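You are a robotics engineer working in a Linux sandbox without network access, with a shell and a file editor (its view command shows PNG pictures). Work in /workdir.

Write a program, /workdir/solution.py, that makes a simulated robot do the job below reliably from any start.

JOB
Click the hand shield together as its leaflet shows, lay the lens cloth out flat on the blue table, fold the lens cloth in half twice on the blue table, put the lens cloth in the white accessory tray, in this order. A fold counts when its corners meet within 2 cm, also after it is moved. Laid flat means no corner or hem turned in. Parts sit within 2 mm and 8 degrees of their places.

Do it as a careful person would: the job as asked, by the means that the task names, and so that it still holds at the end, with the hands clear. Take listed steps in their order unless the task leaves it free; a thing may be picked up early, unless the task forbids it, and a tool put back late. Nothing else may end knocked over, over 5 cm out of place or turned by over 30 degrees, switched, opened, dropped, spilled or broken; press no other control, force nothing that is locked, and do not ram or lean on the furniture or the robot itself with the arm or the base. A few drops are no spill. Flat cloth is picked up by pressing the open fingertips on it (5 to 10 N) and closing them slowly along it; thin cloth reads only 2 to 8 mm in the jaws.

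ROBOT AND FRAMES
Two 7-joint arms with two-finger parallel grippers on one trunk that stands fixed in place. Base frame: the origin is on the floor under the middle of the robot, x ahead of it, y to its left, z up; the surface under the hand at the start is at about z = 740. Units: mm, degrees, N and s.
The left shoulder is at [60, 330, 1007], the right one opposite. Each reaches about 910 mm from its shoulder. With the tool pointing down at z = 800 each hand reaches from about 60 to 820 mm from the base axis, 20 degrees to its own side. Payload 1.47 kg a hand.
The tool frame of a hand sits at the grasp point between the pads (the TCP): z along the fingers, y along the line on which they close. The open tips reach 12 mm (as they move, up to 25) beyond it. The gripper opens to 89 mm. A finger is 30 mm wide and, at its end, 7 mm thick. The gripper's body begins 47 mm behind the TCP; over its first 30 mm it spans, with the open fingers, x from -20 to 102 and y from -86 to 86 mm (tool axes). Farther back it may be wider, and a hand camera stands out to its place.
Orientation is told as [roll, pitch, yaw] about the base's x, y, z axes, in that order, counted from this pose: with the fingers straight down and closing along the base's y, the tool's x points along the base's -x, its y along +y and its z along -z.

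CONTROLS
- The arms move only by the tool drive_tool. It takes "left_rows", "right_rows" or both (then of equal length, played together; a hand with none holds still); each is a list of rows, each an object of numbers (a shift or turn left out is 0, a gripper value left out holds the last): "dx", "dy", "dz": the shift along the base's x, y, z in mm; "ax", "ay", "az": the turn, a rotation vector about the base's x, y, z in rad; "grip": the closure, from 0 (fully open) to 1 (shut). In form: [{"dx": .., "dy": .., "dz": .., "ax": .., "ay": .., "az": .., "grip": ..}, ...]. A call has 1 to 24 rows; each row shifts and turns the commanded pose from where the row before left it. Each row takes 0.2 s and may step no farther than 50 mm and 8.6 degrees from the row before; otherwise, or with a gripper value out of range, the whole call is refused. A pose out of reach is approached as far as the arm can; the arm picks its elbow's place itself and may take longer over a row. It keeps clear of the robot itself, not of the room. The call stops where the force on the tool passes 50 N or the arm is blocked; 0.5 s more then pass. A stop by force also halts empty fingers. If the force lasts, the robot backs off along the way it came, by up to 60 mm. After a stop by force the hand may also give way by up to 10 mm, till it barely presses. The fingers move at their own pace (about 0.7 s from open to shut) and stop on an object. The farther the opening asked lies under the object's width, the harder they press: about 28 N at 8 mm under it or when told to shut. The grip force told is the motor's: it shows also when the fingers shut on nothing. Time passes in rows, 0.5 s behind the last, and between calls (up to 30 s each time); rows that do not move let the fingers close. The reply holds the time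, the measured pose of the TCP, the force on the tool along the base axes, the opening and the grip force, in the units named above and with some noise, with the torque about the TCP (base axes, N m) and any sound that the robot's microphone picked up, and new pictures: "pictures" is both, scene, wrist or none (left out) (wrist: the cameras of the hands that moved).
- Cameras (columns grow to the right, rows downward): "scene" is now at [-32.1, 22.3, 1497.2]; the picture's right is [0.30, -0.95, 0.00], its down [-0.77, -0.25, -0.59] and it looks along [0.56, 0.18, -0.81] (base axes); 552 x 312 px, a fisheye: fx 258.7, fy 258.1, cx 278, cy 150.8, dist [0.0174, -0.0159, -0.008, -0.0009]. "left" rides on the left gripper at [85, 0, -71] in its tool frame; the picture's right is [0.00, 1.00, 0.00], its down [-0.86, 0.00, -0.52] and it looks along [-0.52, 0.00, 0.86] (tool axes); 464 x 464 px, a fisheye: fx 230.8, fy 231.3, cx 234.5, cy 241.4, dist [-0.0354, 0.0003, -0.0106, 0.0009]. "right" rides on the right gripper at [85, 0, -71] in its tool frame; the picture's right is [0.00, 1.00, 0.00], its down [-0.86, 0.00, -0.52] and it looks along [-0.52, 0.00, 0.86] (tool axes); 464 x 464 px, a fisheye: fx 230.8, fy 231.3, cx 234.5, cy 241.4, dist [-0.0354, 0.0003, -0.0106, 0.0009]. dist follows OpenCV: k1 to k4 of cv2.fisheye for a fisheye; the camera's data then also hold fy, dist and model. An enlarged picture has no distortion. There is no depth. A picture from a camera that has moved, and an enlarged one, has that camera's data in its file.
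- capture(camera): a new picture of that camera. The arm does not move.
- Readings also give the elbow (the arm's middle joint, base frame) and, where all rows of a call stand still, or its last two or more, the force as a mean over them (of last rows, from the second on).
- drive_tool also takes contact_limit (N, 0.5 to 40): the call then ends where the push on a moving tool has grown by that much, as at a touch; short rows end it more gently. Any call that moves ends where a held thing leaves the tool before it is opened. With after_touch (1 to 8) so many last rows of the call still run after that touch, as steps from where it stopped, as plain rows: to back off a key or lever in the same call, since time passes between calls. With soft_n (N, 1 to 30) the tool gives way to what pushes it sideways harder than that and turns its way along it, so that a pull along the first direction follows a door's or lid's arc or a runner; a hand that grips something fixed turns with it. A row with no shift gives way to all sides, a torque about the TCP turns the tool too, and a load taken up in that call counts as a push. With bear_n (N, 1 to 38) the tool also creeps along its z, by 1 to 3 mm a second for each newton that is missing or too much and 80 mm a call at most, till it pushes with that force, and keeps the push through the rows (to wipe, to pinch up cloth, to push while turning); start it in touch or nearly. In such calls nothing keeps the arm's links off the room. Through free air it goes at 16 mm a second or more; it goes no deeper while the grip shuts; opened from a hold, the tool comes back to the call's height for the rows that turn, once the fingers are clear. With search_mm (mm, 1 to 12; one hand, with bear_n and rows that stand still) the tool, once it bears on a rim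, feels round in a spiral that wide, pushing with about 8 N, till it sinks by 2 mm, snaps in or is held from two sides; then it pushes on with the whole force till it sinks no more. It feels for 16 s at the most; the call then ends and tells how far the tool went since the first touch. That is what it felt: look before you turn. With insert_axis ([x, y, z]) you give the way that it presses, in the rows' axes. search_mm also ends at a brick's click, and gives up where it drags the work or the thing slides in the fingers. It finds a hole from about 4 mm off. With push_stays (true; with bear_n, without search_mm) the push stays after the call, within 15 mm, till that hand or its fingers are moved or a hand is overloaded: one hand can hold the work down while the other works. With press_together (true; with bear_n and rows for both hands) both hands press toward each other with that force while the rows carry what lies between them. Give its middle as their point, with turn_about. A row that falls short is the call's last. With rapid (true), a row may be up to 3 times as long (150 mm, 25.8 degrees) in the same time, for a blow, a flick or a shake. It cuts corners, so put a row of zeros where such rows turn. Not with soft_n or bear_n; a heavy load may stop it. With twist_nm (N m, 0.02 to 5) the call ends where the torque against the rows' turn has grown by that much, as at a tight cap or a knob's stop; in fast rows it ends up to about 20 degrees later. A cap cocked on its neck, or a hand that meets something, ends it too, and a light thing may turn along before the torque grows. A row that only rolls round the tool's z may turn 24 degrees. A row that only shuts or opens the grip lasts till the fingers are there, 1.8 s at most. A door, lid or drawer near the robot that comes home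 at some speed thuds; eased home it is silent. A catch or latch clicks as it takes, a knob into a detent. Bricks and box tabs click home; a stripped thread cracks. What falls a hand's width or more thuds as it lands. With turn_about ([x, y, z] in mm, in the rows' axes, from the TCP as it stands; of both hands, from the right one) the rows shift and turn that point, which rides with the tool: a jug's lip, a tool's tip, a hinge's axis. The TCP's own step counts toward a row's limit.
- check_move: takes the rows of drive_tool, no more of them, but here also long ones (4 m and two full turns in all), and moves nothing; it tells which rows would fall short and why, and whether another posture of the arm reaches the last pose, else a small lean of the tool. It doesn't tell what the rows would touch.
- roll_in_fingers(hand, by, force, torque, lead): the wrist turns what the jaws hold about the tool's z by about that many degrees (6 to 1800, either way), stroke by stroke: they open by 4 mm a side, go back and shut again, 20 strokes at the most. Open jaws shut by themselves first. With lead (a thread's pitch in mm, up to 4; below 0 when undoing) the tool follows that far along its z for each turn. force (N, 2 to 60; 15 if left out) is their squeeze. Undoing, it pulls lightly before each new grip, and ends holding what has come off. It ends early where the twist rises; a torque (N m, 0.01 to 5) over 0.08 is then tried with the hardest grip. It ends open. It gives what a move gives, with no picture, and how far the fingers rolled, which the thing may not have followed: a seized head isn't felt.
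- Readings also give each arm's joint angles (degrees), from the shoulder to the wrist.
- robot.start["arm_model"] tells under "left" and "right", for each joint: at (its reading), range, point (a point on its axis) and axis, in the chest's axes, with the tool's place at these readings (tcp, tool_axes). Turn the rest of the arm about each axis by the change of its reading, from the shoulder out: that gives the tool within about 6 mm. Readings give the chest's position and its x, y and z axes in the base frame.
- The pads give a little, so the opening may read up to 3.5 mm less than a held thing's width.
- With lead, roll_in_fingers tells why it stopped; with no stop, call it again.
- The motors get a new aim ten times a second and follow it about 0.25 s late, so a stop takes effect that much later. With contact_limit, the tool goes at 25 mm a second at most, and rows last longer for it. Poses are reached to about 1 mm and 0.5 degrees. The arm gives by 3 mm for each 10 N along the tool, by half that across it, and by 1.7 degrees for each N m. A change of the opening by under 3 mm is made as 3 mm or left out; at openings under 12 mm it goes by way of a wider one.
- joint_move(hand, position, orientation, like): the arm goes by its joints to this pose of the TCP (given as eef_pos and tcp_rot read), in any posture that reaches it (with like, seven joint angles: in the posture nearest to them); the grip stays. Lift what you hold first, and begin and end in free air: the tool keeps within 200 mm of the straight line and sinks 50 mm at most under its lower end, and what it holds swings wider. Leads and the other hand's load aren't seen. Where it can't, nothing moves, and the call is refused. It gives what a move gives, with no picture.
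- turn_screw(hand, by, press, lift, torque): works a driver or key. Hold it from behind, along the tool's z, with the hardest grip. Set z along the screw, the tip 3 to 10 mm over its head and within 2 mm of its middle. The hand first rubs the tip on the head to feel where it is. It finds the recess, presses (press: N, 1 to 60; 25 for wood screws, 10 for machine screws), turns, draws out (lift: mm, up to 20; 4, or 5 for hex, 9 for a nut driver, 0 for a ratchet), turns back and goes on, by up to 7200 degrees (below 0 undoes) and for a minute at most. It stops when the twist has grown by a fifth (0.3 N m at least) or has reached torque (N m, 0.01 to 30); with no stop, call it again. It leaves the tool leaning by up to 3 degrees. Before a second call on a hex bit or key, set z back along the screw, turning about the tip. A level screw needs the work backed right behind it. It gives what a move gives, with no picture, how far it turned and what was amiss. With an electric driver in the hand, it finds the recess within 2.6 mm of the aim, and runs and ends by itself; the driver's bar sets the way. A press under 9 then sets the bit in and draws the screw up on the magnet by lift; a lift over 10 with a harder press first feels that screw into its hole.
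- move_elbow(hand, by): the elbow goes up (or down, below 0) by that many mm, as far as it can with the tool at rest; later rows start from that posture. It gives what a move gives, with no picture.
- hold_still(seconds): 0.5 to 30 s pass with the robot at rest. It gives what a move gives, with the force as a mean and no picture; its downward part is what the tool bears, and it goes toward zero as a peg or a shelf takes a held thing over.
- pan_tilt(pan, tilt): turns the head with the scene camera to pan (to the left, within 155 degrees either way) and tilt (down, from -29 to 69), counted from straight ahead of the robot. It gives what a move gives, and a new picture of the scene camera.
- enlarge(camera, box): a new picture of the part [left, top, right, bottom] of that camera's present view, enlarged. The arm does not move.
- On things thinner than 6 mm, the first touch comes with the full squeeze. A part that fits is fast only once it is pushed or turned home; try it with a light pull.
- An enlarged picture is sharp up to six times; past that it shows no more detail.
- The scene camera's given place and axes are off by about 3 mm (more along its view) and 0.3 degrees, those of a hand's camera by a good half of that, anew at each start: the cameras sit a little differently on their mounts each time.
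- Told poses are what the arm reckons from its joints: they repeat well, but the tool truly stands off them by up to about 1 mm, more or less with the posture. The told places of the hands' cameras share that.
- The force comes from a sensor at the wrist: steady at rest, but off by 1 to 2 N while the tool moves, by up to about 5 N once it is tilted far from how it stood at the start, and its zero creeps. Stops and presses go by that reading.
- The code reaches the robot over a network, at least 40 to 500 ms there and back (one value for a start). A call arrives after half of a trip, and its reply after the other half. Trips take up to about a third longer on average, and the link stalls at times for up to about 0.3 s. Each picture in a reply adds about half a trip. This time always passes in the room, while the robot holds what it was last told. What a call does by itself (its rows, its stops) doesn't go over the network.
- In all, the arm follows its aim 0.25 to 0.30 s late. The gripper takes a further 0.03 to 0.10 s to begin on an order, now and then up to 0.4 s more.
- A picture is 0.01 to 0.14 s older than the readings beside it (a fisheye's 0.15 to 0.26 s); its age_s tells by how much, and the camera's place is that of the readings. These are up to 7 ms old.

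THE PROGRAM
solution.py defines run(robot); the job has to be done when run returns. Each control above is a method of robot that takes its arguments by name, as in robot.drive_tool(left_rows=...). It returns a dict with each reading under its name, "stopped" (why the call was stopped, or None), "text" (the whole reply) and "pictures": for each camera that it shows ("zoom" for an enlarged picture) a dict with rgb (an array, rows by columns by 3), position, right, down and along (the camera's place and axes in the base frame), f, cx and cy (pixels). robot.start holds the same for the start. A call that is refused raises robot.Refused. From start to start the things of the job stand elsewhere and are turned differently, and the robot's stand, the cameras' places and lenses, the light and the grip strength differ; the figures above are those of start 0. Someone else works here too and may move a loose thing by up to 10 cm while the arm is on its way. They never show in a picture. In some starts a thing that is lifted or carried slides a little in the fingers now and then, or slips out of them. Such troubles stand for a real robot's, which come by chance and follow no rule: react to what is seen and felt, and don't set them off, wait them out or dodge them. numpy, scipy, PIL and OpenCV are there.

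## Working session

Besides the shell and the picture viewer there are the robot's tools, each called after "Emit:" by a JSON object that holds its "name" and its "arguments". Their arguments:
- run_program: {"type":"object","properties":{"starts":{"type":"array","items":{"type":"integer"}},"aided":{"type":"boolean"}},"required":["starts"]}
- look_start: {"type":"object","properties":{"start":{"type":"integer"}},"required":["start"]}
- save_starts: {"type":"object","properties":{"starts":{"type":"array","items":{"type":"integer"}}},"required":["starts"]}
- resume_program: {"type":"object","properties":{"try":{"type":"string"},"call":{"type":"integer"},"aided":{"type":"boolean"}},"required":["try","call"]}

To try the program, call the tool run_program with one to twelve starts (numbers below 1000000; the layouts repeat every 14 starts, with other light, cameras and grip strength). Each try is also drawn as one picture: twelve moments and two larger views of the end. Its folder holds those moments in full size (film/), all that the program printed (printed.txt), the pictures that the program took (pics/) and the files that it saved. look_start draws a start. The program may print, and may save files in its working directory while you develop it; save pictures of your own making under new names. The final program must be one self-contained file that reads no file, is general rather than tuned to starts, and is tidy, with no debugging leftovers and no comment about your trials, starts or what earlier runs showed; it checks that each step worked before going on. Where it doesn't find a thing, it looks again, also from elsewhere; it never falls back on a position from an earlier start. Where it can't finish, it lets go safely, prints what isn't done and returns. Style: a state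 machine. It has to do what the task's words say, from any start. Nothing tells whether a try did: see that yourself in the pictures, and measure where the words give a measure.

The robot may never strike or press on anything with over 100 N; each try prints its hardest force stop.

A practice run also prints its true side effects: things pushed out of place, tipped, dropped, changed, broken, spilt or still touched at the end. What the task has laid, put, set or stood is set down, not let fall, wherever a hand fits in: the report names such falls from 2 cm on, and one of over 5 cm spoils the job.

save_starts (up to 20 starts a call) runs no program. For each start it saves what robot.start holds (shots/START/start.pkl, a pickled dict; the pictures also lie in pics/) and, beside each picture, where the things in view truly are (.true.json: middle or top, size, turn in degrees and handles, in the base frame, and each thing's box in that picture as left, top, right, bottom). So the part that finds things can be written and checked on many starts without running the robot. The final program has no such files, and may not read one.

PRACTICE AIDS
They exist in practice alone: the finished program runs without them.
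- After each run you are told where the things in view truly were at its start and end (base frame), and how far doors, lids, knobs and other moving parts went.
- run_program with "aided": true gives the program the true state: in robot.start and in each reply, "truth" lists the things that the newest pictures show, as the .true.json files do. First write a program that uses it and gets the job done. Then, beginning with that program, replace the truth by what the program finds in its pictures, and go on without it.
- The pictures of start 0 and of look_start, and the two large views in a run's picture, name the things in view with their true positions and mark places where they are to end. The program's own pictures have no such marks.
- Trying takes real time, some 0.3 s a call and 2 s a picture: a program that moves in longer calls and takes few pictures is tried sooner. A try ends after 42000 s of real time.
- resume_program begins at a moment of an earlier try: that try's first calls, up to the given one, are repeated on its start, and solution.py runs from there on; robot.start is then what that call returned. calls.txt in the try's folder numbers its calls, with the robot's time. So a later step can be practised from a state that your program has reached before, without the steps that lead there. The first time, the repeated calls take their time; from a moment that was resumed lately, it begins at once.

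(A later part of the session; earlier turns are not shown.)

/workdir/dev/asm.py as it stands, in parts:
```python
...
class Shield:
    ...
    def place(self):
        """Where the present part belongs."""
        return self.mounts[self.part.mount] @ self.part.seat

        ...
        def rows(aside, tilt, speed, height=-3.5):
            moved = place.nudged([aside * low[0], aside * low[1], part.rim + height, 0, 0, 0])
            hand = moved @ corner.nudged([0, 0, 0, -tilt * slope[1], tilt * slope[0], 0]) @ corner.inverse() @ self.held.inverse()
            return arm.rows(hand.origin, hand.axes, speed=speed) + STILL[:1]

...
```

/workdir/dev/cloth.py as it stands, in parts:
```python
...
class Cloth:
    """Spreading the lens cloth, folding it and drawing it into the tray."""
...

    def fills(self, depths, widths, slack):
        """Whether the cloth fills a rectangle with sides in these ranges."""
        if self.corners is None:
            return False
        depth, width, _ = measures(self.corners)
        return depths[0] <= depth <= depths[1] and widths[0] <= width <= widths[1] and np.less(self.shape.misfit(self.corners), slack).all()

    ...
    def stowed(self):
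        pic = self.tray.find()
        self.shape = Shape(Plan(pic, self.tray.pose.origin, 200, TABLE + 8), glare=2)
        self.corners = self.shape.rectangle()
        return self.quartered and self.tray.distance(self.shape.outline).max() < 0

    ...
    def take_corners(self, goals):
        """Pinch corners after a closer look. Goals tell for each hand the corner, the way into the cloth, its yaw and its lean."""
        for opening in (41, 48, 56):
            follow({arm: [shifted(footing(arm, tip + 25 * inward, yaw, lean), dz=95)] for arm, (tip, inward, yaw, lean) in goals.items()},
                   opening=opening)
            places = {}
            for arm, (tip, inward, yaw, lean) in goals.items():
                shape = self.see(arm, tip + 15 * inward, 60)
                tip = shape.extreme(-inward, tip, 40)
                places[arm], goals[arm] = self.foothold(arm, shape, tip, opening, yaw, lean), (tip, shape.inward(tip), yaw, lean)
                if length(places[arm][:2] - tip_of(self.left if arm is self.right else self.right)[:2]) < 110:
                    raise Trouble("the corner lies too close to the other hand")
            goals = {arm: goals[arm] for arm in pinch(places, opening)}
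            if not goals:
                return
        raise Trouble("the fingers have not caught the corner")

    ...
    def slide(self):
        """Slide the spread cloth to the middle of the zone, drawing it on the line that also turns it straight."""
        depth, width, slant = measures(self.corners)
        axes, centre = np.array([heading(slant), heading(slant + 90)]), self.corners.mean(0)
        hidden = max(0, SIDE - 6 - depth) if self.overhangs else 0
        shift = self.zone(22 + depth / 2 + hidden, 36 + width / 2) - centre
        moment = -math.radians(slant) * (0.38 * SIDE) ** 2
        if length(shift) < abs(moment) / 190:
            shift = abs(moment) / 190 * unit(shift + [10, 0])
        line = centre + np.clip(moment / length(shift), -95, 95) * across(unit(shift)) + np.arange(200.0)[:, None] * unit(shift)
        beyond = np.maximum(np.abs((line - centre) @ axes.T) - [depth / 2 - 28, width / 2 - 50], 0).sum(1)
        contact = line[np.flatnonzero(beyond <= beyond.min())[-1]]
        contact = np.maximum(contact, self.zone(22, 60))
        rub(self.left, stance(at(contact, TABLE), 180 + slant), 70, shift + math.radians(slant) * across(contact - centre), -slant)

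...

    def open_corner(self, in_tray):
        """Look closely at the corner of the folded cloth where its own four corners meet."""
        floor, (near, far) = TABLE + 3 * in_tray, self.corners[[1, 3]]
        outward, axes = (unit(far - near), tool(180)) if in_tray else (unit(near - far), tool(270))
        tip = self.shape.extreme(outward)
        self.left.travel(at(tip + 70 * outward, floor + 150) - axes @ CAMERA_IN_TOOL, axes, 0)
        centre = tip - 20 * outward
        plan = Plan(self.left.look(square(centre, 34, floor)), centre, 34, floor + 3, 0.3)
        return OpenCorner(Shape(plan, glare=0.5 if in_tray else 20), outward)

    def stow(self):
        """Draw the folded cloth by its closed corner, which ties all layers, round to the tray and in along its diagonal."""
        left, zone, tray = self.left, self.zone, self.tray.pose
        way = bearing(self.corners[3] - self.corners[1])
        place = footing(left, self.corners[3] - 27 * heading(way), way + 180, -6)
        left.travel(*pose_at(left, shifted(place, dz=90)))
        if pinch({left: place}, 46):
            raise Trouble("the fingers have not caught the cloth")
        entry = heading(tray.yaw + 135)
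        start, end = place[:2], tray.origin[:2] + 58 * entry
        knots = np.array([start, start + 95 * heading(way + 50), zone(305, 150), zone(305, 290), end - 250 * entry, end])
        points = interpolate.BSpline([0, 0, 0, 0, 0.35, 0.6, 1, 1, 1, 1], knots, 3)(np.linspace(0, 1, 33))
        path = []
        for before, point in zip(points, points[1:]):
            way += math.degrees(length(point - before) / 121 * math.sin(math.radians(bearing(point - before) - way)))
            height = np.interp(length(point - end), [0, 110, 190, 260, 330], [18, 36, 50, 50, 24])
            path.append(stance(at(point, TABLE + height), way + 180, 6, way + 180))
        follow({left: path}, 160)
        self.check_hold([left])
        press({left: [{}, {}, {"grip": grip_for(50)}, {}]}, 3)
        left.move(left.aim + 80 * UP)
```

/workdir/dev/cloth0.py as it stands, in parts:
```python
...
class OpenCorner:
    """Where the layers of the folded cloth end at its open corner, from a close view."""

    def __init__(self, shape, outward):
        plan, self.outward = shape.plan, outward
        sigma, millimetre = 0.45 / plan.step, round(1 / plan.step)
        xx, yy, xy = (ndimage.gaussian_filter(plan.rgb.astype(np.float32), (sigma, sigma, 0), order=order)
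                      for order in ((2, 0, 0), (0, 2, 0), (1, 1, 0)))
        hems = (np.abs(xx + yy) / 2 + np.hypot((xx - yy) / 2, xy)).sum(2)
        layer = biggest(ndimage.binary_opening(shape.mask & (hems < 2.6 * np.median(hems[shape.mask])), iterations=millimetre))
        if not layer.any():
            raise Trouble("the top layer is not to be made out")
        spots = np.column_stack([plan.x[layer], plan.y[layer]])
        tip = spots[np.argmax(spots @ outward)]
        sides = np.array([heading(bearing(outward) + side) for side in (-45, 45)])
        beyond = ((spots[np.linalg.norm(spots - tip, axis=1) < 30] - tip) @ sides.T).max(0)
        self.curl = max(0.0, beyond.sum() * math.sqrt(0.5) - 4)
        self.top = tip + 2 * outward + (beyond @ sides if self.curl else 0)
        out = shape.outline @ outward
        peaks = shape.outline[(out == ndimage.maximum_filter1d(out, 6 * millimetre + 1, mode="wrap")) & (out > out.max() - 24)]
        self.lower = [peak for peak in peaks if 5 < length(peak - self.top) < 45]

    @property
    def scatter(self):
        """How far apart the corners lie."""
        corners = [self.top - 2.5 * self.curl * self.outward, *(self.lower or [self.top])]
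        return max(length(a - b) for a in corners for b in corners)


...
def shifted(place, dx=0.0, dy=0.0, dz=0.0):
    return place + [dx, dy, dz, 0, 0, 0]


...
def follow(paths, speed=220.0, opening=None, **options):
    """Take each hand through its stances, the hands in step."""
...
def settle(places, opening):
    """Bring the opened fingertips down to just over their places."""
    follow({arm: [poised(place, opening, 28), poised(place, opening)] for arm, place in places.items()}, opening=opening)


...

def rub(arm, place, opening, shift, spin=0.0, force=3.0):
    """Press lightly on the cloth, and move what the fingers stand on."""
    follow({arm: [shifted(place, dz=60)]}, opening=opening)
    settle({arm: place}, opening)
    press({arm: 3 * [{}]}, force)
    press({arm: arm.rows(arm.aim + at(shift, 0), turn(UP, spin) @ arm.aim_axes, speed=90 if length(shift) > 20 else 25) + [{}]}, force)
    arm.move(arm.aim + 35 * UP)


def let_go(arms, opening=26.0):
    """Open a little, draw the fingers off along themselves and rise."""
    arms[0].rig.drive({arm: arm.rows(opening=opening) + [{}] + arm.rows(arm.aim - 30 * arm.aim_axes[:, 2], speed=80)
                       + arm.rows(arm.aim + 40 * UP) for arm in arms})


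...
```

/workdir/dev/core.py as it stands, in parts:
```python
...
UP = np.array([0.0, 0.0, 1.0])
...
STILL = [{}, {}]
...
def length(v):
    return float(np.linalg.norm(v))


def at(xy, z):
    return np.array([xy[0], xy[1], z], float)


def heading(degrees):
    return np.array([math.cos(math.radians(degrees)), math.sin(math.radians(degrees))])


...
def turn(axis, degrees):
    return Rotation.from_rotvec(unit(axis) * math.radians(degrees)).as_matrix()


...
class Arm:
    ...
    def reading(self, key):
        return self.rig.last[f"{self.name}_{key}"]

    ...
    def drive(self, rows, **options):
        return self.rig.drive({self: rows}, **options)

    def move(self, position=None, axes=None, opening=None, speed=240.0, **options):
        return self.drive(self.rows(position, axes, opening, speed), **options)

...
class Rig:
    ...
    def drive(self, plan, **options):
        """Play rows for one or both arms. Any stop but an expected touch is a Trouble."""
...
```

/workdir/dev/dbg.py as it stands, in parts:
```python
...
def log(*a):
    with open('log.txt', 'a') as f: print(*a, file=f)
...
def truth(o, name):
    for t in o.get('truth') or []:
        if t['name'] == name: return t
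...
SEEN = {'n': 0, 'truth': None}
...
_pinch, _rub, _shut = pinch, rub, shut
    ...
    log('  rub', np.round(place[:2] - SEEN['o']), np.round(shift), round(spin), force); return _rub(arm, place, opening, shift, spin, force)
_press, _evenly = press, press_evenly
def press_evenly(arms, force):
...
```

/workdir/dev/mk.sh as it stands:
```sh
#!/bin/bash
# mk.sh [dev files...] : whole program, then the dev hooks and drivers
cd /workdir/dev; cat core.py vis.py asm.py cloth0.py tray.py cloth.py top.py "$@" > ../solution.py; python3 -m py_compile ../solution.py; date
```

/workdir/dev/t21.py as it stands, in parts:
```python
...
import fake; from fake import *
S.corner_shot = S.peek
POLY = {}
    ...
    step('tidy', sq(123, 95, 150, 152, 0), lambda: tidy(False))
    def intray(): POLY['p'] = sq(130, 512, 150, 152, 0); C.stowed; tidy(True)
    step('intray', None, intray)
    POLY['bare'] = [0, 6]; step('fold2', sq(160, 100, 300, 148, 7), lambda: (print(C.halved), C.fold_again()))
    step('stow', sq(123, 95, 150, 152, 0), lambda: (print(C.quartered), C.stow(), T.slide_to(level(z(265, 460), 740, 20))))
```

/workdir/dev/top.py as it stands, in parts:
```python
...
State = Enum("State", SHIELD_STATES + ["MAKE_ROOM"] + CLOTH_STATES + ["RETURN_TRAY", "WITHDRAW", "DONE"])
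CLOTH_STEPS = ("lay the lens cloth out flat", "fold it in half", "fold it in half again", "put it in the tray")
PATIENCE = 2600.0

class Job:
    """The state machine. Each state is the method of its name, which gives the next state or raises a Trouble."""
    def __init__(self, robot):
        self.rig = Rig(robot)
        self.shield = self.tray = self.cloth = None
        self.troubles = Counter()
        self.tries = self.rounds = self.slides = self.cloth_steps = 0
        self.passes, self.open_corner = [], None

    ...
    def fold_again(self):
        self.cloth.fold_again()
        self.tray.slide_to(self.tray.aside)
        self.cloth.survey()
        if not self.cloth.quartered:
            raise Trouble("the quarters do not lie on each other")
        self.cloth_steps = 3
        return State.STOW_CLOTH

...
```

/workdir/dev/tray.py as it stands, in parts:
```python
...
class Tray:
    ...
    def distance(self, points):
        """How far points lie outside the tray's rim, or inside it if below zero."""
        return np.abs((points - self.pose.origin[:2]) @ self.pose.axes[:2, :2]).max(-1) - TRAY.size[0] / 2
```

```bash
cd /workdir/dev; python3 - <<'EOF'
s = open('cloth0.py').read()
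a = s.index('def rub(arm'); b = s.index('def let_go(arms')
s = s[:a] + '''def rub(arm, place, shift, spin):
    """Press lightly on the cloth, and move what the fingers stand on."""
    follow({arm: [shifted(place, dz=60)]}, opening=70)
    settle({arm: place}, 70)
    press({arm: 3 * [{}]}, 3)
    press({arm: arm.rows(arm.aim + at(shift, 0), turn(UP, spin) @ arm.aim_axes, speed=90 if length(shift) > 20 else 25) + [{}]}, 3)
    arm.move(arm.aim + 35 * UP)


''' + s[b:]
open('cloth0.py', 'w').write(s)
s = open('cloth.py').read()
s = s.replace("180 + slant), 70, shift +", "180 + slant), shift +").replace("[:2]) < 110:", "[:2]) < 100:")
s = s.replace('''    @property
    def quartered(self):
        return self.fills((135, 172), (135, 172), 22)
''', '''    def quartered(self, in_tray=False):
        """Whether the cloth fills a square of half its side, and its four corners are seen to meet."""
        sides = (132, 155) if in_tray else (141, 157)
        return self.fills(sides, sides, (14, 8, 12)) and self.open_corner(in_tray).scatter < 14
''')
s = s.replace("return self.quartered and self.tray.distance(self.shape.outline).max() < 0", "return self.tray.distance(self.shape.outline).max() < 0 and self.quartered(in_tray=True)")
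# move open_corner up to the looking part
a = s.index('    def open_corner'); b = s.index('    def stow(self)'); oc = s[a:b]; s = s[:a] + s[b:]
s = s.replace("    def fills(self", oc + "    def fills(self")
open('cloth.py', 'w').write(s)
s = open('top.py').read()
s = s.replace("if not self.cloth.quartered:", "if not self.cloth.quartered():").replace("PATIENCE = 2600.0", "PATIENCE = 4000.0")
s = s.replace("self.passes, self.open_corner = [], None", "self.passes, self.loose_corners = [], None").replace("self.open_corner", "self.loose_corners")
open('top.py', 'w').write(s)
s = open('dbg.py').read()
a = s.index('def rub(arm'); b = s.index('_press, _evenly')
s = s[:a] + '''def rub(arm, place, shift, spin):
    log('  rub', np.round(place[:2] - SEEN['o']), np.round(shift), round(spin)); return _rub(arm, place, shift, spin)
''' + s[b:]
open('dbg.py', 'w').write(s)
EOF
cat > e29.py <<'EOF'
CAP = 1900
import json, random
def true_k(rig):
    t = truth(rig.last, 'lens cloth')
    return None if not t else np.array(t['own_corners'], float)
def note_k(job, tag, still=True, **more):
    rig = job.rig
    if still: rig.drive({rig.left: STILL[:1]})
    k = true_k(rig)
    if k is None: log('  K', tag, 'unseen'); return
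    t = truth(rig.last, 'lens cloth')
    k = k[job.ids] - np.r_[job.cloth.zone.origin, 740]; c = job.cloth.corners
    rec = dict(tag=tag, t=rig.last['t'], pic=SEEN['n'], k=k.tolist(), rect=None if c is None else (c - job.cloth.zone.origin).tolist(), top=t['top_z'] - 740, open=t['lies_open'],
               misfit=None if c is None else [float(m) for m in job.cloth.shape.misfit(c)], **more)
    with open('fold.jsonl', 'a') as f: print(json.dumps(rec), file=f)
    log('  K', tag, k.round().astype(int).tolist(), 'all %.0f' % max(length(a - b) for a in k for b in k), more)
    return k
JOB = {}
_gather = gather
def gather(arms, opening):
    global press
    job = JOB['job']; note_k(job, 'down', False, o=opening)
    def spy(plan, force):
        _press(plan, force); note_k(job, 'gather', False, w=[a.opening for a in arms], g=[a.reading('grasp_force') for a in arms])
    press = spy
    try: _gather(arms, opening)
    finally: press = _press
_quartered = Cloth.quartered
def _q(self, in_tray=False):
    job = JOB['job']; sides = (132, 155) if in_tray else (141, 157); fills = bool(self.fills(sides, sides, (14, 8, 12))); more = {}
    if self.fills((120, 175), (120, 175), 30):
        try:
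            c = self.open_corner(in_tray); more = dict(scatter=round(float(c.scatter), 1), curl=round(float(c.curl), 1))
        except Trouble as e: more = dict(err=str(e))
    ok = fills and more.get('scatter', 99) < 14
    k = note_k(job, 'stowed' if in_tray else 'packet', fills=fills, ok=ok, **more)
    return ok or (not in_tray and k is not None and self.corners is not None and max(length(a - b) for a in k for b in k) < 28)
Cloth.quartered = _q
class Trial(Job):
    def fold_once(self):
        rig, cloth = self.rig, self.cloth; JOB['job'] = self
        rig.drive({rig.left: STILL[:1]}); k = true_k(rig); c = k[:, :2].mean(0)
        self.ids = [int(np.argmax((k[:, :2] - c) @ heading(a))) for a in (-135, 135, -45, 45)]  # top near, top far, low near, low far
        note_k(self, 'flat', False)
        try: return Job.fold_once(self)
        finally: note_k(self, 'strip', ok=bool(cloth.halved))
    def fold_again(self):
        rig, cloth = self.rig, self.cloth; o = random.Random(os.getcwd() + str(rig.last['t'])).choice([71, 75, 79])
        cloth.fold_again = lambda: Cloth.fold_again(cloth, o)
        def hang(way, v):
            note_k(self, 'pinched', False, w=[a.opening for a in (rig.right, rig.left)], g=[a.reading('grasp_force') for a in (rig.right, rig.left)])
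            r = Cloth.hang(cloth, way, v); note_k(self, 'hung', False, w=[a.opening for a in (rig.right, rig.left)]); return r
        cloth.hang = hang
        try: return Job.fold_again(self)
        finally: cloth.__dict__.pop('hang', None)
    def stow_cloth(self):
        Job.stow_cloth(self)
        return State.JUDGE_CLOTH if self.rig.last['t'] < CAP - 400 else State.RETURN_TRAY
    def spread_cloth(self):
        if self.rig.last['t'] > CAP - 230: return State.RETURN_TRAY
        return Job.spread_cloth(self)
def run(robot):
    global PATIENCE
    PATIENCE = CAP - 110
    Trial(robot).run()
EOF
./mk.sh dbg.py e29.py; sed -i "/step('refold'/d; /for how in/d; /def tidy(t)/c\    def tidy(t): C.open_corner(t)" t21.py; sed -i "s/print(C.quartered), C.stow/C.stow/; s/C.stowed; tidy(True)/C.corners = np.array(POLY['p']) + POLY['o']; tidy(True)/" t21.py; sed -i "s/^S.corner_shot = S.peek/S.gather = S._gather; S.Cloth.quartered = S._quartered/" t21.py; cd /tmp && python3 /workdir/dev/t21.py 0,1,7 round slide tidy fold2 stow 2>&1 | cut -c1-170 | awk '/^(--|==)/ || /[A-Z]{4}|Error|Trace|Trouble|short|clash|near/' | head -60
```

```text
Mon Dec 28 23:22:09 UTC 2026
==== layout 0
-- round
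-- slide
-- tidy
-- fold2
-- stow
==== layout 1
-- round
-- slide
-- tidy
-- fold2
-- stow
==== layout 7
-- round
-- slide
-- tidy
-- fold2
-- stow
```

```bash
cd /tmp && python3 /workdir/dev/t21.py 0,7 fold2 2>&1 | cut -c1-190 | head -50; cd /workdir; python3 -m pyflakes solution.py 2>&1 | head; sed -n '/^def gather/,/^def rub/p' dev/cloth0.py
```

```text
==== layout 0
  t1 r [ 141 -367  240] lean 0 margin 30 J[   7    0   69 -144] gap (305, 5, 5, '[ 141 -367  265]')
  joint_move right [ 330. -480. 1020.]
  t5 r [  10 -802  255] lean 0 margin 42 J[  0   0  75 -29] gap (377, 1, 1, '[  10 -802  280]')
-- fold2
True
  t29 l [154 151 113] lean 11 margin 51 J[ 1 14 52 63] r [165  69 120] lean 48 margin 37 J[ 10  42  29 -70] gap (56, 4, 5, '[165  51 137]')
  t30 l [154 149  -1] lean 11 margin 49 J[ 2 19 35 57] r [165  75   9] lean 49 margin 30 J[ 12  50  22 -83] gap (49, 4, 5, '[165  56  50]')
  t36 l [154 151   6] lean 11 margin 49 J[ 0 19 36 57] r [165  69  13] lean 49 margin 32 J[  2  64  26 -89] gap (59, 4, 5, '[165  50  30]')
  t38 l [154 151   6] lean 11 margin 49 J[ 0 19 36 57] r [165  69  13] lean 49 margin 32 J[  1  65  26 -89] gap (59, 4, 5, '[165  50  30]')
  t39 l [154 151  18] lean 11 margin 49 J[ 0 18 38 58] r [165  69  25] lean 49 margin 32 J[  1  65  27 -88] gap (59, 4, 5, '[165  50  36]')
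  t42 l [-48 136 158] lean 11 margin 25 J[-5  6 68 49] r [-48  55 166] lean 49 margin 35 J[  4  71  10 -82] gap (58, 4, 5, '[  6  36 184]')
  t44 l [ 15 136  71] lean 11 margin 18 J[ 0 14 46 47] r [15 55 79] lean 49 margin 65 J[   2   85   14 -101] gap (58, 4, 5, '[ -6  36 101]')
  t47 l [178 136  14] lean 11 margin 28 J[ 2 16 39 56] r [178  55  22] lean 49 margin 33 J[ -4  71  30 -90] gap (58, 4, 5, '[111  36  60]')
  t48 l [178 142  83] lean 11 margin 54 J[ 0 14 50 58] r [178  32  81] lean 49 margin 33 J[ -3  69  31 -90] gap (58, 4, 5, '[178  36  38]')
  t50 r [  10 -150  150] lean 15 margin 53 J[-17  17  41 -42] gap (115, 4, 5, '[178 -12 131]')
  t53 r [  10 -230  250] lean 0 margin 67 J[-7  0 71 11] gap (185, 1, 4, '[  10 -218  258]')
==== layout 7
  t6 r [ -40 -603  255] lean 0 margin 40 J[ -5  -2  75 -26] gap (165, 5, 5, '[  60 -296  321]')
-- fold2
True
  t28 l [154 151 113] lean 11 margin 51 J[ 1 16 46 87] r [164  69 120] lean 46 margin 40 J[  11   56   40 -101] gap (55, 4, 5, '[166  51 137]')
  t30 l [154 149  -1] lean 11 margin 50 J[ 2 22 29 80] r [163  75   9] lean 46 margin 60 J[   9   66   35 -114] gap (48, 4, 5, '[165  57  26]')
  t36 l [154 151   6] lean 11 margin 50 J[ 0 23 30 80] r [164  69  13] lean 46 margin 58 J[   0   72   40 -116] gap (55, 4, 5, '[166  51  30]')
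  t37 l [154 151   6] lean 11 margin 50 J[ 0 23 30 80] r [164  69  13] lean 46 margin 58 J[   0   72   40 -116] gap (55, 4, 5, '[166  51  30]')
  t38 l [154 151  18] lean 11 margin 50 J[ 0 22 32 81] r [164  69  25] lean 46 margin 59 J[   0   72   40 -115] gap (55, 4, 5, '[166  51  36]')
  t42 l [-48 135 158] lean 11 margin 21 J[ 0 14 60 87] r [-48  55 165] lean 46 margin 50 J[   5   84   21 -106] gap (53, 4, 5, '[  6  37 185]')
  t44 l [ 15 135  71] lean 11 margin 14 J[-1 19 37 80] r [15 55 78] lean 46 margin 48 J[   0   95   27 -124] gap (53, 4, 5, '[ -6  37 101]')
  t46 l [178 135  14] lean 11 margin 28 J[ 0 21 35 76] r [178  55  21] lean 46 margin 51 J[  -3   80   37 -116] gap (53, 4, 5, '[111  37  60]')
  t48 l [178 141  83] lean 11 margin 57 J[-1 17 45 80] r [178  33  82] lean 46 margin 58 J[  -3   74   39 -111] gap (53, 4, 5, '[178  37  38]')
  t50 r [  10 -150  150] lean 14 margin 42 J[ -6  16  41 -62] gap (110, 4, 5, '[178 -10 132]')
  t52 r [  10 -230  250] lean 0 margin 43 J[  1   0  70 -10] gap (216, 3, 5, '[  10 -169  191]')
python3.13: No module named pyflakes
def gather(arms, opening):
    """Close wide open fingertips along the cloth step by step, which raises all its layers in one tall ridge."""
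    for wide, narrow in ((opening, 36), (36, 9)):
        widths = np.linspace(wide, narrow, round((wide - narrow) / 7) + 1)
        steps = list(zip(widths[1:], np.diff(shortening(widths))))
        press({arm: [arm.rows(arm.aim + back * arm.aim_axes[:, 2], opening=width)[0] for width, back in steps] + [{}] for arm in arms}, 8)
    arms[0].rig.drive({arm: arm.rows(arm.aim + 3.5 * UP) for arm in arms})


def pinch(places, opening):
    """Press the open fingertips on the cloth, close them along it and lift a little: the hands that have got too little."""
    arms = list(places)
    settle(places, opening)
    press_evenly(arms, 8)
    with suppress(Slip):
        if opening > 60:
            gather(arms, opening)
        shut(arms)
        arms[0].rig.drive({arm: arm.rows(arm.aim + 12 * UP, count=2) for arm in arms})
    for arm in arms:
        arm.sync()
    return [arm for arm in arms if arm.opening < 1.2]


def rub(arm, place, shift, spin):
```

Emit:
{"name": "run_program", "arguments": {"starts": [160,161,162,163,164,165,166,167,168,169,170,171], "aided": true}}

```text
start 160: the program ran to its end; ended at 1861 s after 857 calls; force stops 0; side effects: none; picture: runs/059_start160/film.png
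truly, at the start (base frame, mm): clear cover glass middle [640.0, 12.0, 759.0], turned -90.0 degrees; dark green filter glass middle [560.0, 12.0, 759.0], turned -90.0 degrees; clear cover glass middle [480.0, 12.0, 759.0], turned -90.0 degrees; yellow glass retainer middle [393.0, -8.0, 756.0], turned -116.0 degrees; black shield grip middle [384.0, 205.0, 771.0], turned 0.0 degrees; lens cloth middle [473.0, 495.0, 757.0], its own corners [[467.0, 591.0, 741.0], [525.0, 494.0, 741.0], [419.0, 394.0, 741.0], [456.0, 422.0, 752.0]], 17% lying open; blue table top [670.0, 490.0, 740.0], turned -90.0 degrees; white accessory tray top [501.0, 779.0, 744.0], turned -111.0 degrees; hand shield middle [554.0, 208.0, 766.0], turned -90.0 degrees; short kitting board middle [520.0, 130.0, 749.0], turned -90.0 degrees; shield leaflet middle [817.0, 388.0, 873.0], turned -90.0 degrees
truly, at the end (base frame, mm): dark green filter glass middle [596.0, 208.0, 763.0], turned -90.0 degrees; yellow glass retainer middle [597.0, 208.0, 774.0], turned -90.0 degrees; black shield grip middle [462.0, 209.0, 774.0], turned -90.0 degrees; lens cloth middle [521.0, 458.0, 745.0], its own corners [[607.0, 333.0, 741.0], [417.0, 323.0, 741.0], [361.0, 577.0, 743.0], [618.0, 605.0, 741.0]], 74% lying open; blue table top [670.0, 490.0, 740.0], turned -90.0 degrees; white accessory tray top [502.0, 780.0, 744.0], turned -111.0 degrees; hand shield middle [550.0, 208.0, 766.0], turned -90.0 degrees; white accessory tray middle [502.0, 780.0, 755.0], turned -111.0 degrees
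LINE_UP: stopped in row 6 (left hand): the held thing left the tool; the commanded pose is now the measured one
LINE_UP: the part has slid in the fingers
SPREAD_CLOTH: no corner trails within reach
SPREAD_CLOTH: the cloth is still doubled
SPREAD_CLOTH: the cloth is still doubled
FOLD_AGAIN: the quarters do not lie on each other
SPREAD_CLOTH: no corner trails within reach
FOLD_ONCE: the halves do not lie on each other
SPREAD_CLOTH: the cloth is still doubled
Not done: lay the lens cloth out flat; fold it in half; fold it in half again; put it in the tray

start 161: the program ran to its end; ended at 1727 s after 1056 calls; force stops 0; side effects: none; picture: runs/059_start161/film.png
truly, at the start (base frame, mm): clear cover glass middle [690.0, -188.0, 759.0], turned -90.0 degrees; dark green filter glass middle [610.0, -188.0, 759.0], turned -90.0 degrees; clear cover glass middle [530.0, -188.0, 759.0], turned -90.0 degrees; yellow glass retainer middle [446.0, -244.0, 756.0], turned 113.0 degrees; black shield grip middle [434.0, 5.0, 771.0], turned 0.0 degrees; lens cloth middle [575.0, 262.0, 760.0], its own corners [[566.0, 359.0, 741.0], [634.0, 281.0, 743.0], [538.0, 159.0, 741.0], [574.0, 181.0, 760.0]], 19% lying open; blue table top [720.0, 290.0, 740.0], turned -90.0 degrees; white accessory tray top [634.0, 535.0, 744.0], turned -92.0 degrees; short kitting board middle [570.0, -70.0, 749.0], turned -90.0 degrees; hand shield middle [604.0, 8.0, 766.0], turned -90.0 degrees
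truly, at the end (base frame, mm): clear cover glass middle [645.0, 7.0, 766.0], turned -89.0 degrees; dark green filter glass middle [645.0, 7.0, 763.0], turned -89.0 degrees; yellow glass retainer middle [645.0, 7.0, 774.0], turned 92.0 degrees; black shield grip middle [510.0, 4.0, 774.0], turned -88.0 degrees; lens cloth middle [532.0, 302.0, 742.0], its own corners [[389.0, 454.0, 741.0], [659.0, 422.0, 741.0], [675.0, 157.0, 741.0], [395.0, 168.0, 754.0]], 92% lying open; blue table top [720.0, 290.0, 740.0], turned -90.0 degrees; white accessory tray top [633.0, 534.0, 744.0], turned -92.0 degrees; white accessory tray middle [633.0, 534.0, 755.0], turned -92.0 degrees
SPREAD_CLOTH: the corner lies too close to the other hand
SPREAD_CLOTH: more than one corner trails
SPREAD_CLOTH: more than one corner trails
SPREAD_CLOTH: more than one corner trails
SPREAD_CLOTH: more than one corner trails
Not done: lay the lens cloth out flat; fold it in half; fold it in half again; put it in the tray

start 162: the program ran to its end; ended at 1724 s after 918 calls; force stops 0; side effects: none; picture: runs/059_start162/film.png
truly, at the start (base frame, mm): clear cover glass middle [690.0, -138.0, 759.0], turned -90.0 degrees; dark green filter glass middle [610.0, -138.0, 759.0], turned -90.0 degrees; clear cover glass middle [530.0, -138.0, 759.0], turned -90.0 degrees; yellow glass retainer middle [448.0, -138.0, 756.0], turned -90.0 degrees; black shield grip middle [434.0, 55.0, 771.0], turned 0.0 degrees; lens cloth middle [574.0, 271.0, 760.0], its own corners [[549.0, 383.0, 741.0], [624.0, 298.0, 742.0], [525.0, 169.0, 755.0], [575.0, 186.0, 791.0]], 21% lying open; blue table top [720.0, 340.0, 740.0], turned -90.0 degrees; white accessory tray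 top [552.0, 615.0, 744.0], turned -71.0 degrees; hand shield middle [604.0, 58.0, 766.0], turned -90.0 degrees; short kitting board middle [570.0, -20.0, 749.0], turned -90.0 degrees
truly, at the end (base frame, mm): dark green filter glass middle [645.0, 55.0, 763.0], turned -91.0 degrees; clear cover glass middle [645.0, 55.0, 766.0], turned -91.0 degrees; yellow glass retainer middle [646.0, 55.0, 774.0], turned -90.0 degrees; black shield grip middle [511.0, 57.0, 774.0], turned -91.0 degrees; lens cloth middle [566.0, 623.0, 747.0], its own corners [[654.0, 576.0, 745.0], [648.0, 580.0, 752.0], [658.0, 583.0, 750.0], [656.0, 579.0, 746.0]], 26% lying open; blue table top [720.0, 340.0, 740.0], turned -90.0 degrees; white accessory tray top [554.0, 616.0, 744.0], turned -72.0 degrees; white accessory tray middle [554.0, 616.0, 755.0], turned -72.0 degrees
FOLD_AGAIN: the quarters do not lie on each other
SPREAD_CLOTH: more than one corner trails
SPREAD_CLOTH: more than one corner trails
SPREAD_CLOTH: no corner trails within reach
SPREAD_CLOTH: the cloth is still doubled
SPREAD_CLOTH: the cloth is still doubled
SPREAD_CLOTH: more than one corner trails
SPREAD_CLOTH: more than one corner trails
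SPREAD_CLOTH: the corner lies too close to the other hand
SPREAD_CLOTH: no corner trails within reach
The job is done.

start 163: the program ran to its end; ended at 1736 s after 986 calls; force stops 0; side effects: none; picture: runs/059_start163/film.png
truly, at the start (base frame, mm): clear cover glass middle [640.0, 12.0, 759.0], turned -90.0 degrees; dark green filter glass middle [560.0, 12.0, 759.0], turned -90.0 degrees; clear cover glass middle [480.0, 12.0, 759.0], turned -90.0 degrees; yellow glass retainer middle [398.0, 12.0, 756.0], turned -90.0 degrees; black shield grip middle [384.0, 205.0, 771.0], turned 0.0 degrees; lens cloth middle [533.0, 503.0, 761.0], its own corners [[516.0, 611.0, 741.0], [579.0, 518.0, 742.0], [475.0, 407.0, 741.0], [559.0, 428.0, 747.0]], 20% lying open; blue table top [670.0, 490.0, 740.0], turned -90.0 degrees; white accessory tray top [500.0, 758.0, 744.0], turned -89.0 degrees; short kitting board middle [520.0, 130.0, 749.0], turned -90.0 degrees; hand shield middle [554.0, 208.0, 766.0], turned -90.0 degrees
truly, at the end (base frame, mm): dark green filter glass middle [592.0, 208.0, 763.0], turned -90.0 degrees; clear cover glass middle [592.0, 207.0, 766.0], turned -90.0 degrees; yellow glass retainer middle [592.0, 207.0, 774.0], turned -90.0 degrees; black shield grip middle [457.0, 207.0, 774.0], turned -90.0 degrees; lens cloth middle [487.0, 478.0, 744.0], its own corners [[334.0, 612.0, 741.0], [578.0, 611.0, 745.0], [577.0, 370.0, 741.0], [349.0, 378.0, 744.0]], 79% lying open; blue table top [670.0, 490.0, 740.0], turned -90.0 degrees; white accessory tray top [501.0, 758.0, 744.0], turned -89.0 degrees; white accessory tray middle [501.0, 758.0, 755.0], turned -89.0 degrees; hand shield middle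 [545.0, 207.0, 766.0], turned -90.0 degrees
FIND_PART: the black grip is not in sight
LINE_UP: the part has slid in the fingers
FIND_PART: the black grip is not in sight
SPREAD_CLOTH: more than one corner trails
FOLD_AGAIN: the quarters do not lie on each other
SPREAD_CLOTH: the corner lies too close to the other hand
SPREAD_CLOTH: more than one corner trails
SPREAD_CLOTH: the cloth is still doubled
Not done: lay the lens cloth out flat; fold it in half; fold it in half again; put it in the tray

start 164: the program ran to its end; ended at 1817 s after 1059 calls; force stops 0; side effects: none; picture: runs/059_start164/film.png
truly, at the start (base frame, mm): clear cover glass middle [640.0, 12.0, 759.0], turned -90.0 degrees; dark green filter glass middle [560.0, 12.0, 759.0], turned -90.0 degrees; clear cover glass middle [480.0, 12.0, 759.0], turned -90.0 degrees; yellow glass retainer middle [355.0, -69.0, 753.0], turned 83.0 degrees; black shield grip middle [373.0, 258.0, 764.0], turned 21.0 degrees; lens cloth middle [520.0, 543.0, 760.0], its own corners [[517.0, 641.0, 741.0], [579.0, 552.0, 741.0], [447.0, 447.0, 742.0], [474.0, 462.0, 744.0]], 26% lying open; blue table top [670.0, 490.0, 740.0], turned -90.0 degrees; white accessory tray top [512.0, 785.0, 744.0], turned -105.0 degrees; hand shield middle [554.0, 208.0, 766.0], turned -90.0 degrees; short kitting board middle [520.0, 130.0, 749.0], turned -90.0 degrees; shield leaflet middle [803.0, 402.0, 873.0], turned -91.0 degrees
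truly, at the end (base frame, mm): dark green filter glass middle [593.0, 209.0, 763.0], turned -91.0 degrees; yellow glass retainer middle [593.0, 209.0, 774.0], turned 89.0 degrees; black shield grip middle [458.0, 210.0, 774.0], turned -90.0 degrees; lens cloth middle [504.0, 473.0, 744.0], its own corners [[635.0, 625.0, 741.0], [353.0, 600.0, 748.0], [372.0, 324.0, 741.0], [644.0, 350.0, 741.0]], 89% lying open; blue table top [670.0, 490.0, 740.0], turned -90.0 degrees; white accessory tray top [512.0, 785.0, 744.0], turned -105.0 degrees; hand shield middle [546.0, 210.0, 766.0], turned -91.0 degrees; white accessory tray middle [512.0, 785.0, 755.0], turned -105.0 degrees
FOLD_AGAIN: the quarters do not lie on each other
SPREAD_CLOTH: no corner trails within reach
SPREAD_CLOTH: the cloth is not in view
FOLD_AGAIN: the quarters do not lie on each other
SPREAD_CLOTH: no corner trails within reach
SPREAD_CLOTH: no corner trails within reach
SPREAD_CLOTH: more than one corner trails
STOW_CLOTH: the cloth does not lie folded in the tray
SPREAD_CLOTH: the cloth is still doubled
SPREAD_CLOTH: more than one corner trails
Not done: lay the lens cloth out flat; fold it in half; fold it in half again; put it in the tray

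start 165: the program ran to its end; ended at 1831 s after 995 calls; force stops 0; side effects: none; picture: runs/059_start165/film.png
truly, at the start (base frame, mm): clear cover glass middle [690.0, -188.0, 759.0], turned -90.0 degrees; dark green filter glass middle [610.0, -188.0, 759.0], turned -90.0 degrees; clear cover glass middle [530.0, -188.0, 759.0], turned -90.0 degrees; yellow glass retainer middle [419.0, -261.0, 755.0], turned -126.0 degrees; black shield grip middle [434.0, 5.0, 771.0], turned 0.0 degrees; lens cloth middle [609.0, 289.0, 760.0], its own corners [[601.0, 386.0, 741.0], [653.0, 289.0, 742.0], [552.0, 202.0, 742.0], [566.0, 228.0, 778.0]], 18% lying open; blue table top [720.0, 290.0, 740.0], turned -90.0 degrees; white accessory tray top [596.0, 521.0, 744.0], turned -103.0 degrees; hand shield middle [604.0, 8.0, 766.0], turned -90.0 degrees; short kitting board middle [570.0, -70.0, 749.0], turned -90.0 degrees
truly, at the end (base frame, mm): dark green filter glass middle [643.0, 4.0, 763.0], turned -91.0 degrees; clear cover glass middle [643.0, 4.0, 766.0], turned -91.0 degrees; yellow glass retainer middle [643.0, 4.0, 774.0], turned -91.0 degrees; black shield grip middle [508.0, 6.0, 774.0], turned -91.0 degrees; lens cloth middle [574.0, 268.0, 745.0], its own corners [[669.0, 389.0, 742.0], [650.0, 138.0, 741.0], [442.0, 123.0, 741.0], [434.0, 405.0, 741.0]], 75% lying open; blue table top [720.0, 290.0, 740.0], turned -90.0 degrees; white accessory tray top [596.0, 521.0, 744.0], turned -103.0 degrees; white accessory tray middle [596.0, 521.0, 755.0], turned -103.0 degrees
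LINE_UP: stopped in row 4 (right hand): the held thing left the tool; the commanded pose is now the measured one
LINE_UP: stopped in row 9 (right hand): the held thing left the tool; the commanded pose is now the measured one
LINE_UP: the black grip does not go in
LINE_UP: the black grip does not go in
LINE_UP: the black grip does not go in
LINE_UP: stopped in row 2 (right hand): the held thing left the tool; the commanded pose is now the measured one
LINE_UP: the black grip does not go in
LINE_UP: the black grip does not go in
LINE_UP: the black grip does not go in
SPREAD_CLOTH: the cloth is not in view
SPREAD_CLOTH: no corner trails within reach
Not done: lay the lens cloth out flat; fold it in half; fold it in half again; put it in the tray

start 166: the program ran to its end; ended at 1808 s after 933 calls; force stops 0; side effects: none; picture: runs/059_start166/film.png
truly, at the start (base frame, mm): clear cover glass middle [690.0, -138.0, 759.0], turned -90.0 degrees; dark green filter glass middle [610.0, -138.0, 759.0], turned -90.0 degrees; clear cover glass middle [530.0, -138.0, 759.0], turned -90.0 degrees; yellow glass retainer middle [420.0, -153.0, 756.0], turned -108.0 degrees; black shield grip middle [434.0, 55.0, 771.0], turned 0.0 degrees; lens cloth middle [629.0, 331.0, 759.0], its own corners [[616.0, 428.0, 741.0], [681.0, 346.0, 741.0], [592.0, 220.0, 741.0], [623.0, 248.0, 761.0]], 20% lying open; blue table top [720.0, 340.0, 740.0], turned -90.0 degrees; white accessory tray top [534.0, 590.0, 744.0], turned -108.0 degrees; hand shield middle [604.0, 58.0, 766.0], turned -90.0 degrees; shield leaflet middle [889.0, 263.0, 873.0], turned -96.0 degrees; short kitting board middle [570.0, -20.0, 749.0], turned -90.0 degrees; white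 accessory tray middle [534.0, 590.0, 755.0], turned -108.0 degrees
truly, at the end (base frame, mm): dark green filter glass middle [644.0, 54.0, 763.0], turned -91.0 degrees; clear cover glass middle [644.0, 54.0, 766.0], turned -91.0 degrees; yellow glass retainer middle [644.0, 54.0, 774.0], turned -90.0 degrees; black shield grip middle [509.0, 56.0, 774.0], turned -91.0 degrees; lens cloth middle [551.0, 595.0, 748.0], its own corners [[601.0, 506.0, 749.0], [595.0, 513.0, 752.0], [606.0, 512.0, 753.0], [606.0, 510.0, 749.0]], 26% lying open; blue table top [720.0, 340.0, 740.0], turned -90.0 degrees; white accessory tray top [535.0, 592.0, 744.0], turned -108.0 degrees; white accessory tray middle [535.0, 592.0, 755.0], turned -108.0 degrees
LINE_UP: stopped in row 1 (right hand): the held thing left the tool; the commanded pose is now the measured one
LINE_UP: stopped in row 7 (right hand): the held thing left the tool; the commanded pose is now the measured one
LINE_UP: stopped in row 3 (right hand): the held thing left the tool; the commanded pose is now the measured one
LINE_UP: stopped in row 4 (right hand): the held thing left the tool; the commanded pose is now the measured one
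STOW_CLOTH: the cloth does not lie folded in the tray
SPREAD_CLOTH: the cloth is still doubled
SPREAD_CLOTH: no corner trails within reach
SPREAD_CLOTH: the fingers have not caught the cloth
FOLD_ONCE: the halves do not lie on each other
SPREAD_CLOTH: the corner lies too close to the other hand
SPREAD_CLOTH: the cloth is still doubled
SPREAD_CLOTH: no corner trails within reach
SPREAD_CLOTH: no corner trails within reach
SPREAD_CLOTH: more than one corner trails
The job is done.

start 167: the program ran to its end; ended at 1716 s after 962 calls; force stops 0; side effects: none; picture: runs/059_start167/film.png
truly, at the start (base frame, mm): clear cover glass middle [690.0, -138.0, 759.0], turned -90.0 degrees; dark green filter glass middle [610.0, -138.0, 759.0], turned -90.0 degrees; clear cover glass middle [530.0, -138.0, 759.0], turned -90.0 degrees; yellow glass retainer middle [422.0, -146.0, 756.0], turned -136.0 degrees; black shield grip middle [434.0, 55.0, 771.0], turned 0.0 degrees; lens cloth middle [532.0, 305.0, 760.0], its own corners [[493.0, 398.0, 741.0], [575.0, 319.0, 742.0], [505.0, 193.0, 741.0], [496.0, 227.0, 747.0]], 17% lying open; blue table top [720.0, 340.0, 740.0], turned -90.0 degrees; white accessory tray top [532.0, 567.0, 744.0], turned -91.0 degrees; short kitting board middle [570.0, -20.0, 749.0], turned -90.0 degrees; hand shield middle [604.0, 58.0, 766.0], turned -90.0 degrees; shield leaflet middle [902.0, 242.0, 873.0], turned -92.0 degrees; white accessory tray middle [532.0, 567.0, 755.0], turned -91.0 degrees
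truly, at the end (base frame, mm): dark green filter glass middle [644.0, 56.0, 763.0], turned -89.0 degrees; clear cover glass middle [643.0, 55.0, 766.0], turned -89.0 degrees; yellow glass retainer middle [643.0, 55.0, 774.0], turned -89.0 degrees; black shield grip middle [508.0, 52.0, 774.0], turned -89.0 degrees; lens cloth middle [505.0, 273.0, 746.0], its own corners [[433.0, 349.0, 741.0], [453.0, 348.0, 758.0], [445.0, 344.0, 742.0], [417.0, 313.0, 741.0]], 26% lying open; blue table top [720.0, 340.0, 740.0], turned -90.0 degrees; white accessory tray top [532.0, 570.0, 744.0], turned -90.0 degrees; white accessory tray middle [532.0, 570.0, 755.0], turned -90.0 degrees
FOLD_ONCE: the halves do not lie on each other
SPREAD_CLOTH: the cloth is still doubled
SPREAD_CLOTH: more than one corner trails
SPREAD_CLOTH: the corner lies too close to the other hand
FOLD_AGAIN: the quarters do not lie on each other
Not done: lay the lens cloth out flat; fold it in half; fold it in half again; put it in the tray

start 168: the program ran to its end; ended at 1810 s after 1010 calls; force stops 0; side effects: none; picture: runs/059_start168/film.png
truly, at the start (base frame, mm): clear cover glass middle [640.0, 12.0, 759.0], turned -90.0 degrees; dark green filter glass middle [560.0, 12.0, 759.0], turned -90.0 degrees; clear cover glass middle [480.0, 12.0, 759.0], turned -90.0 degrees; yellow glass retainer middle [360.0, -14.0, 756.0], turned 65.0 degrees; black shield grip middle [346.0, 214.0, 762.0], turned 180.0 degrees; lens cloth middle [489.0, 511.0, 760.0], its own corners [[486.0, 614.0, 741.0], [547.0, 531.0, 741.0], [427.0, 400.0, 741.0], [446.0, 423.0, 780.0]], 22% lying open; blue table top [670.0, 490.0, 740.0], turned -90.0 degrees; white accessory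 tray top [519.0, 743.0, 744.0], turned -71.0 degrees; hand shield middle [554.0, 208.0, 766.0], turned -90.0 degrees; short kitting board middle [520.0, 130.0, 749.0], turned -90.0 degrees; shield leaflet middle [833.0, 427.0, 873.0], turned -97.0 degrees
truly, at the end (base frame, mm): dark green filter glass middle [595.0, 211.0, 763.0], turned -91.0 degrees; clear cover glass middle [595.0, 211.0, 766.0], turned -91.0 degrees; yellow glass retainer middle [595.0, 211.0, 774.0], turned 89.0 degrees; black shield grip middle [460.0, 212.0, 774.0], turned -90.0 degrees; lens cloth middle [487.0, 429.0, 746.0], its own corners [[526.0, 304.0, 765.0], [331.0, 380.0, 741.0], [359.0, 545.0, 748.0], [611.0, 536.0, 749.0]], 63% lying open; blue table top [670.0, 490.0, 740.0], turned -90.0 degrees; white accessory tray top [519.0, 745.0, 744.0], turned -72.0 degrees; white accessory tray middle [519.0, 745.0, 755.0], turned -72.0 degrees; hand shield middle [548.0, 211.0, 766.0], turned -91.0 degrees
STOW_CLOTH: the cloth does not lie folded in the tray
SPREAD_CLOTH: the cloth is still doubled
SPREAD_CLOTH: the cloth is still doubled
STOW_CLOTH: the cloth does not lie folded in the tray
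SPREAD_CLOTH: the corner lies too close to the other hand
SPREAD_CLOTH: the cloth is still doubled
SPREAD_CLOTH: more than one corner trails
Not done: lay the lens cloth out flat; fold it in half; fold it in half again; put it in the tray

start 169: the program ran to its end; ended at 1847 s after 955 calls; force stops 0; side effects: none; picture: runs/059_start169/film.png
truly, at the start (base frame, mm): clear cover glass middle [690.0, -138.0, 759.0], turned -90.0 degrees; dark green filter glass middle [610.0, -138.0, 759.0], turned -90.0 degrees; clear cover glass middle [530.0, -138.0, 759.0], turned -90.0 degrees; yellow glass retainer middle [432.0, -171.0, 756.0], turned -151.0 degrees; black shield grip middle [434.0, 55.0, 771.0], turned 0.0 degrees; lens cloth middle [617.0, 288.0, 759.0], its own corners [[638.0, 390.0, 741.0], [673.0, 302.0, 743.0], [537.0, 215.0, 741.0], [530.0, 226.0, 741.0]], 24% lying open; blue table top [720.0, 340.0, 740.0], turned -90.0 degrees; white accessory tray top [570.0, 580.0, 744.0], turned -77.0 degrees; hand shield middle [604.0, 58.0, 766.0], turned -90.0 degrees; short kitting board middle [570.0, -20.0, 749.0], turned -90.0 degrees
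truly, at the end (base frame, mm): dark green filter glass middle [644.0, 53.0, 763.0], turned -91.0 degrees; clear cover glass middle [644.0, 53.0, 766.0], turned -91.0 degrees; yellow glass retainer middle [643.0, 52.0, 774.0], turned -90.0 degrees; black shield grip middle [508.0, 54.0, 774.0], turned -91.0 degrees; lens cloth middle [429.0, 343.0, 729.0], its own corners [[349.0, 199.0, 658.0], [370.0, 488.0, 663.0], [553.0, 462.0, 741.0], [554.0, 204.0, 754.0]], 63% lying open; blue table top [720.0, 340.0, 740.0], turned -90.0 degrees; white accessory tray top [568.0, 580.0, 744.0], turned -77.0 degrees; white accessory tray middle [568.0, 580.0, 755.0], turned -77.0 degrees
LINE_UP: stopped in row 5 (right hand): the held thing left the tool; the commanded pose is now the measured one
LAY_BACK: stopped in row 8 (right hand): the held thing left the tool; the commanded pose is now the measured one
SPREAD_CLOTH: the cloth is still doubled
SPREAD_CLOTH: no corner trails within reach
SPREAD_CLOTH: the cloth is still doubled
SPREAD_CLOTH: the cloth is still doubled
SPREAD_CLOTH: the cloth is still doubled
Not done: lay the lens cloth out flat; fold it in half; fold it in half again; put it in the tray

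start 170: the program ran to its end; ended at 1734 s after 973 calls; force stops 0; side effects: none; picture: runs/059_start170/film.png
truly, at the start (base frame, mm): clear cover glass middle [640.0, 12.0, 759.0], turned -90.0 degrees; dark green filter glass middle [560.0, 12.0, 759.0], turned -90.0 degrees; clear cover glass middle [480.0, 12.0, 759.0], turned -90.0 degrees; yellow glass retainer middle [383.0, -55.0, 756.0], turned 46.0 degrees; black shield grip middle [384.0, 205.0, 771.0], turned 0.0 degrees; lens cloth middle [461.0, 463.0, 760.0], its own corners [[434.0, 566.0, 741.0], [471.0, 438.0, 741.0], [422.0, 347.0, 741.0], [493.0, 382.0, 770.0]], 21% lying open; blue table top [670.0, 490.0, 740.0], turned -90.0 degrees; white accessory tray top [500.0, 763.0, 744.0], turned -86.0 degrees; short kitting board middle [520.0, 130.0, 749.0], turned -90.0 degrees; hand shield middle [554.0, 208.0, 766.0], turned -90.0 degrees; shield leaflet middle [815.0, 456.0, 873.0], turned -87.0 degrees
truly, at the end (base frame, mm): clear cover glass middle [593.0, 209.0, 766.0], turned -90.0 degrees; dark green filter glass middle [593.0, 209.0, 763.0], turned -90.0 degrees; yellow glass retainer middle [592.0, 209.0, 774.0], turned 89.0 degrees; black shield grip middle [457.0, 210.0, 774.0], turned -90.0 degrees; lens cloth middle [592.0, 464.0, 752.0], its own corners [[591.0, 592.0, 785.0], [592.0, 577.0, 741.0], [621.0, 353.0, 745.0], [623.0, 323.0, 741.0]], 26% lying open; blue table top [670.0, 490.0, 740.0], turned -90.0 degrees; white accessory tray top [499.0, 763.0, 744.0], turned -85.0 degrees; white accessory tray middle [499.0, 763.0, 755.0], turned -85.0 degrees; hand shield middle [546.0, 210.0, 766.0], turned -90.0 degrees
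STOW_CLOTH: the cloth does not lie folded in the tray
SPREAD_CLOTH: the cloth has slipped from the fingers
SPREAD_CLOTH: more than one corner trails
SPREAD_CLOTH: more than one corner trails
SPREAD_CLOTH: the cloth is still doubled
STOW_CLOTH: the cloth does not lie folded in the tray
SPREAD_CLOTH: no corner trails within reach
SPREAD_CLOTH: no corner trails within reach
SPREAD_CLOTH: no corner trails within reach
SPREAD_CLOTH: no corner trails within reach
SPREAD_CLOTH: the cloth is still doubled
SPREAD_CLOTH: no corner trails within reach
SPREAD_CLOTH: no corner trails within reach
SPREAD_CLOTH: the cloth is still doubled
Not done: lay the lens cloth out flat; fold it in half; fold it in half again; put it in the tray

start 171: the program ran to its end; ended at 1819 s after 891 calls; force stops 0; side effects: none; picture: runs/059_start171/film.png
truly, at the start (base frame, mm): clear cover glass middle [640.0, 12.0, 759.0], turned -90.0 degrees; dark green filter glass middle [560.0, 12.0, 759.0], turned -90.0 degrees; clear cover glass middle [480.0, 12.0, 759.0], turned -90.0 degrees; yellow glass retainer middle [374.0, -32.0, 756.0], turned -180.0 degrees; black shield grip middle [384.0, 205.0, 771.0], turned 0.0 degrees; lens cloth middle [537.0, 446.0, 756.0], its own corners [[516.0, 540.0, 741.0], [588.0, 472.0, 741.0], [502.0, 329.0, 750.0], [447.0, 358.0, 741.0]], 27% lying open; blue table top [670.0, 490.0, 740.0], turned -90.0 degrees; white accessory tray top [560.0, 733.0, 744.0], turned -90.0 degrees; short kitting board middle [520.0, 130.0, 749.0], turned -90.0 degrees; hand shield middle [554.0, 208.0, 766.0], turned -90.0 degrees
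truly, at the end (base frame, mm): dark green filter glass middle [594.0, 209.0, 763.0], turned -90.0 degrees; clear cover glass middle [593.0, 209.0, 766.0], turned -90.0 degrees; yellow glass retainer middle [593.0, 208.0, 774.0], turned 90.0 degrees; black shield grip middle [458.0, 208.0, 774.0], turned -90.0 degrees; lens cloth middle [486.0, 490.0, 743.0], its own corners [[351.0, 352.0, 741.0], [348.0, 555.0, 742.0], [594.0, 535.0, 743.0], [550.0, 356.0, 744.0]], 70% lying open; blue table top [670.0, 490.0, 740.0], turned -90.0 degrees; white accessory tray top [559.0, 734.0, 744.0], turned -90.0 degrees; hand shield middle [547.0, 208.0, 766.0], turned -90.0 degrees; white accessory tray middle [559.0, 734.0, 755.0], turned -90.0 degrees
FOLD_AGAIN: the quarters do not lie on each other
SPREAD_CLOTH: the cloth is still doubled
SPREAD_CLOTH: no corner trails within reach
STOW_CLOTH: the cloth does not lie folded in the tray
SPREAD_CLOTH: no corner trails within reach
SPREAD_CLOTH: the cloth is still doubled
SPREAD_CLOTH: the cloth is still doubled
SPREAD_CLOTH: the corner lies too close to the other hand
Not done: lay the lens cloth out flat; fold it in half; fold it in half again; put it in the tray
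```

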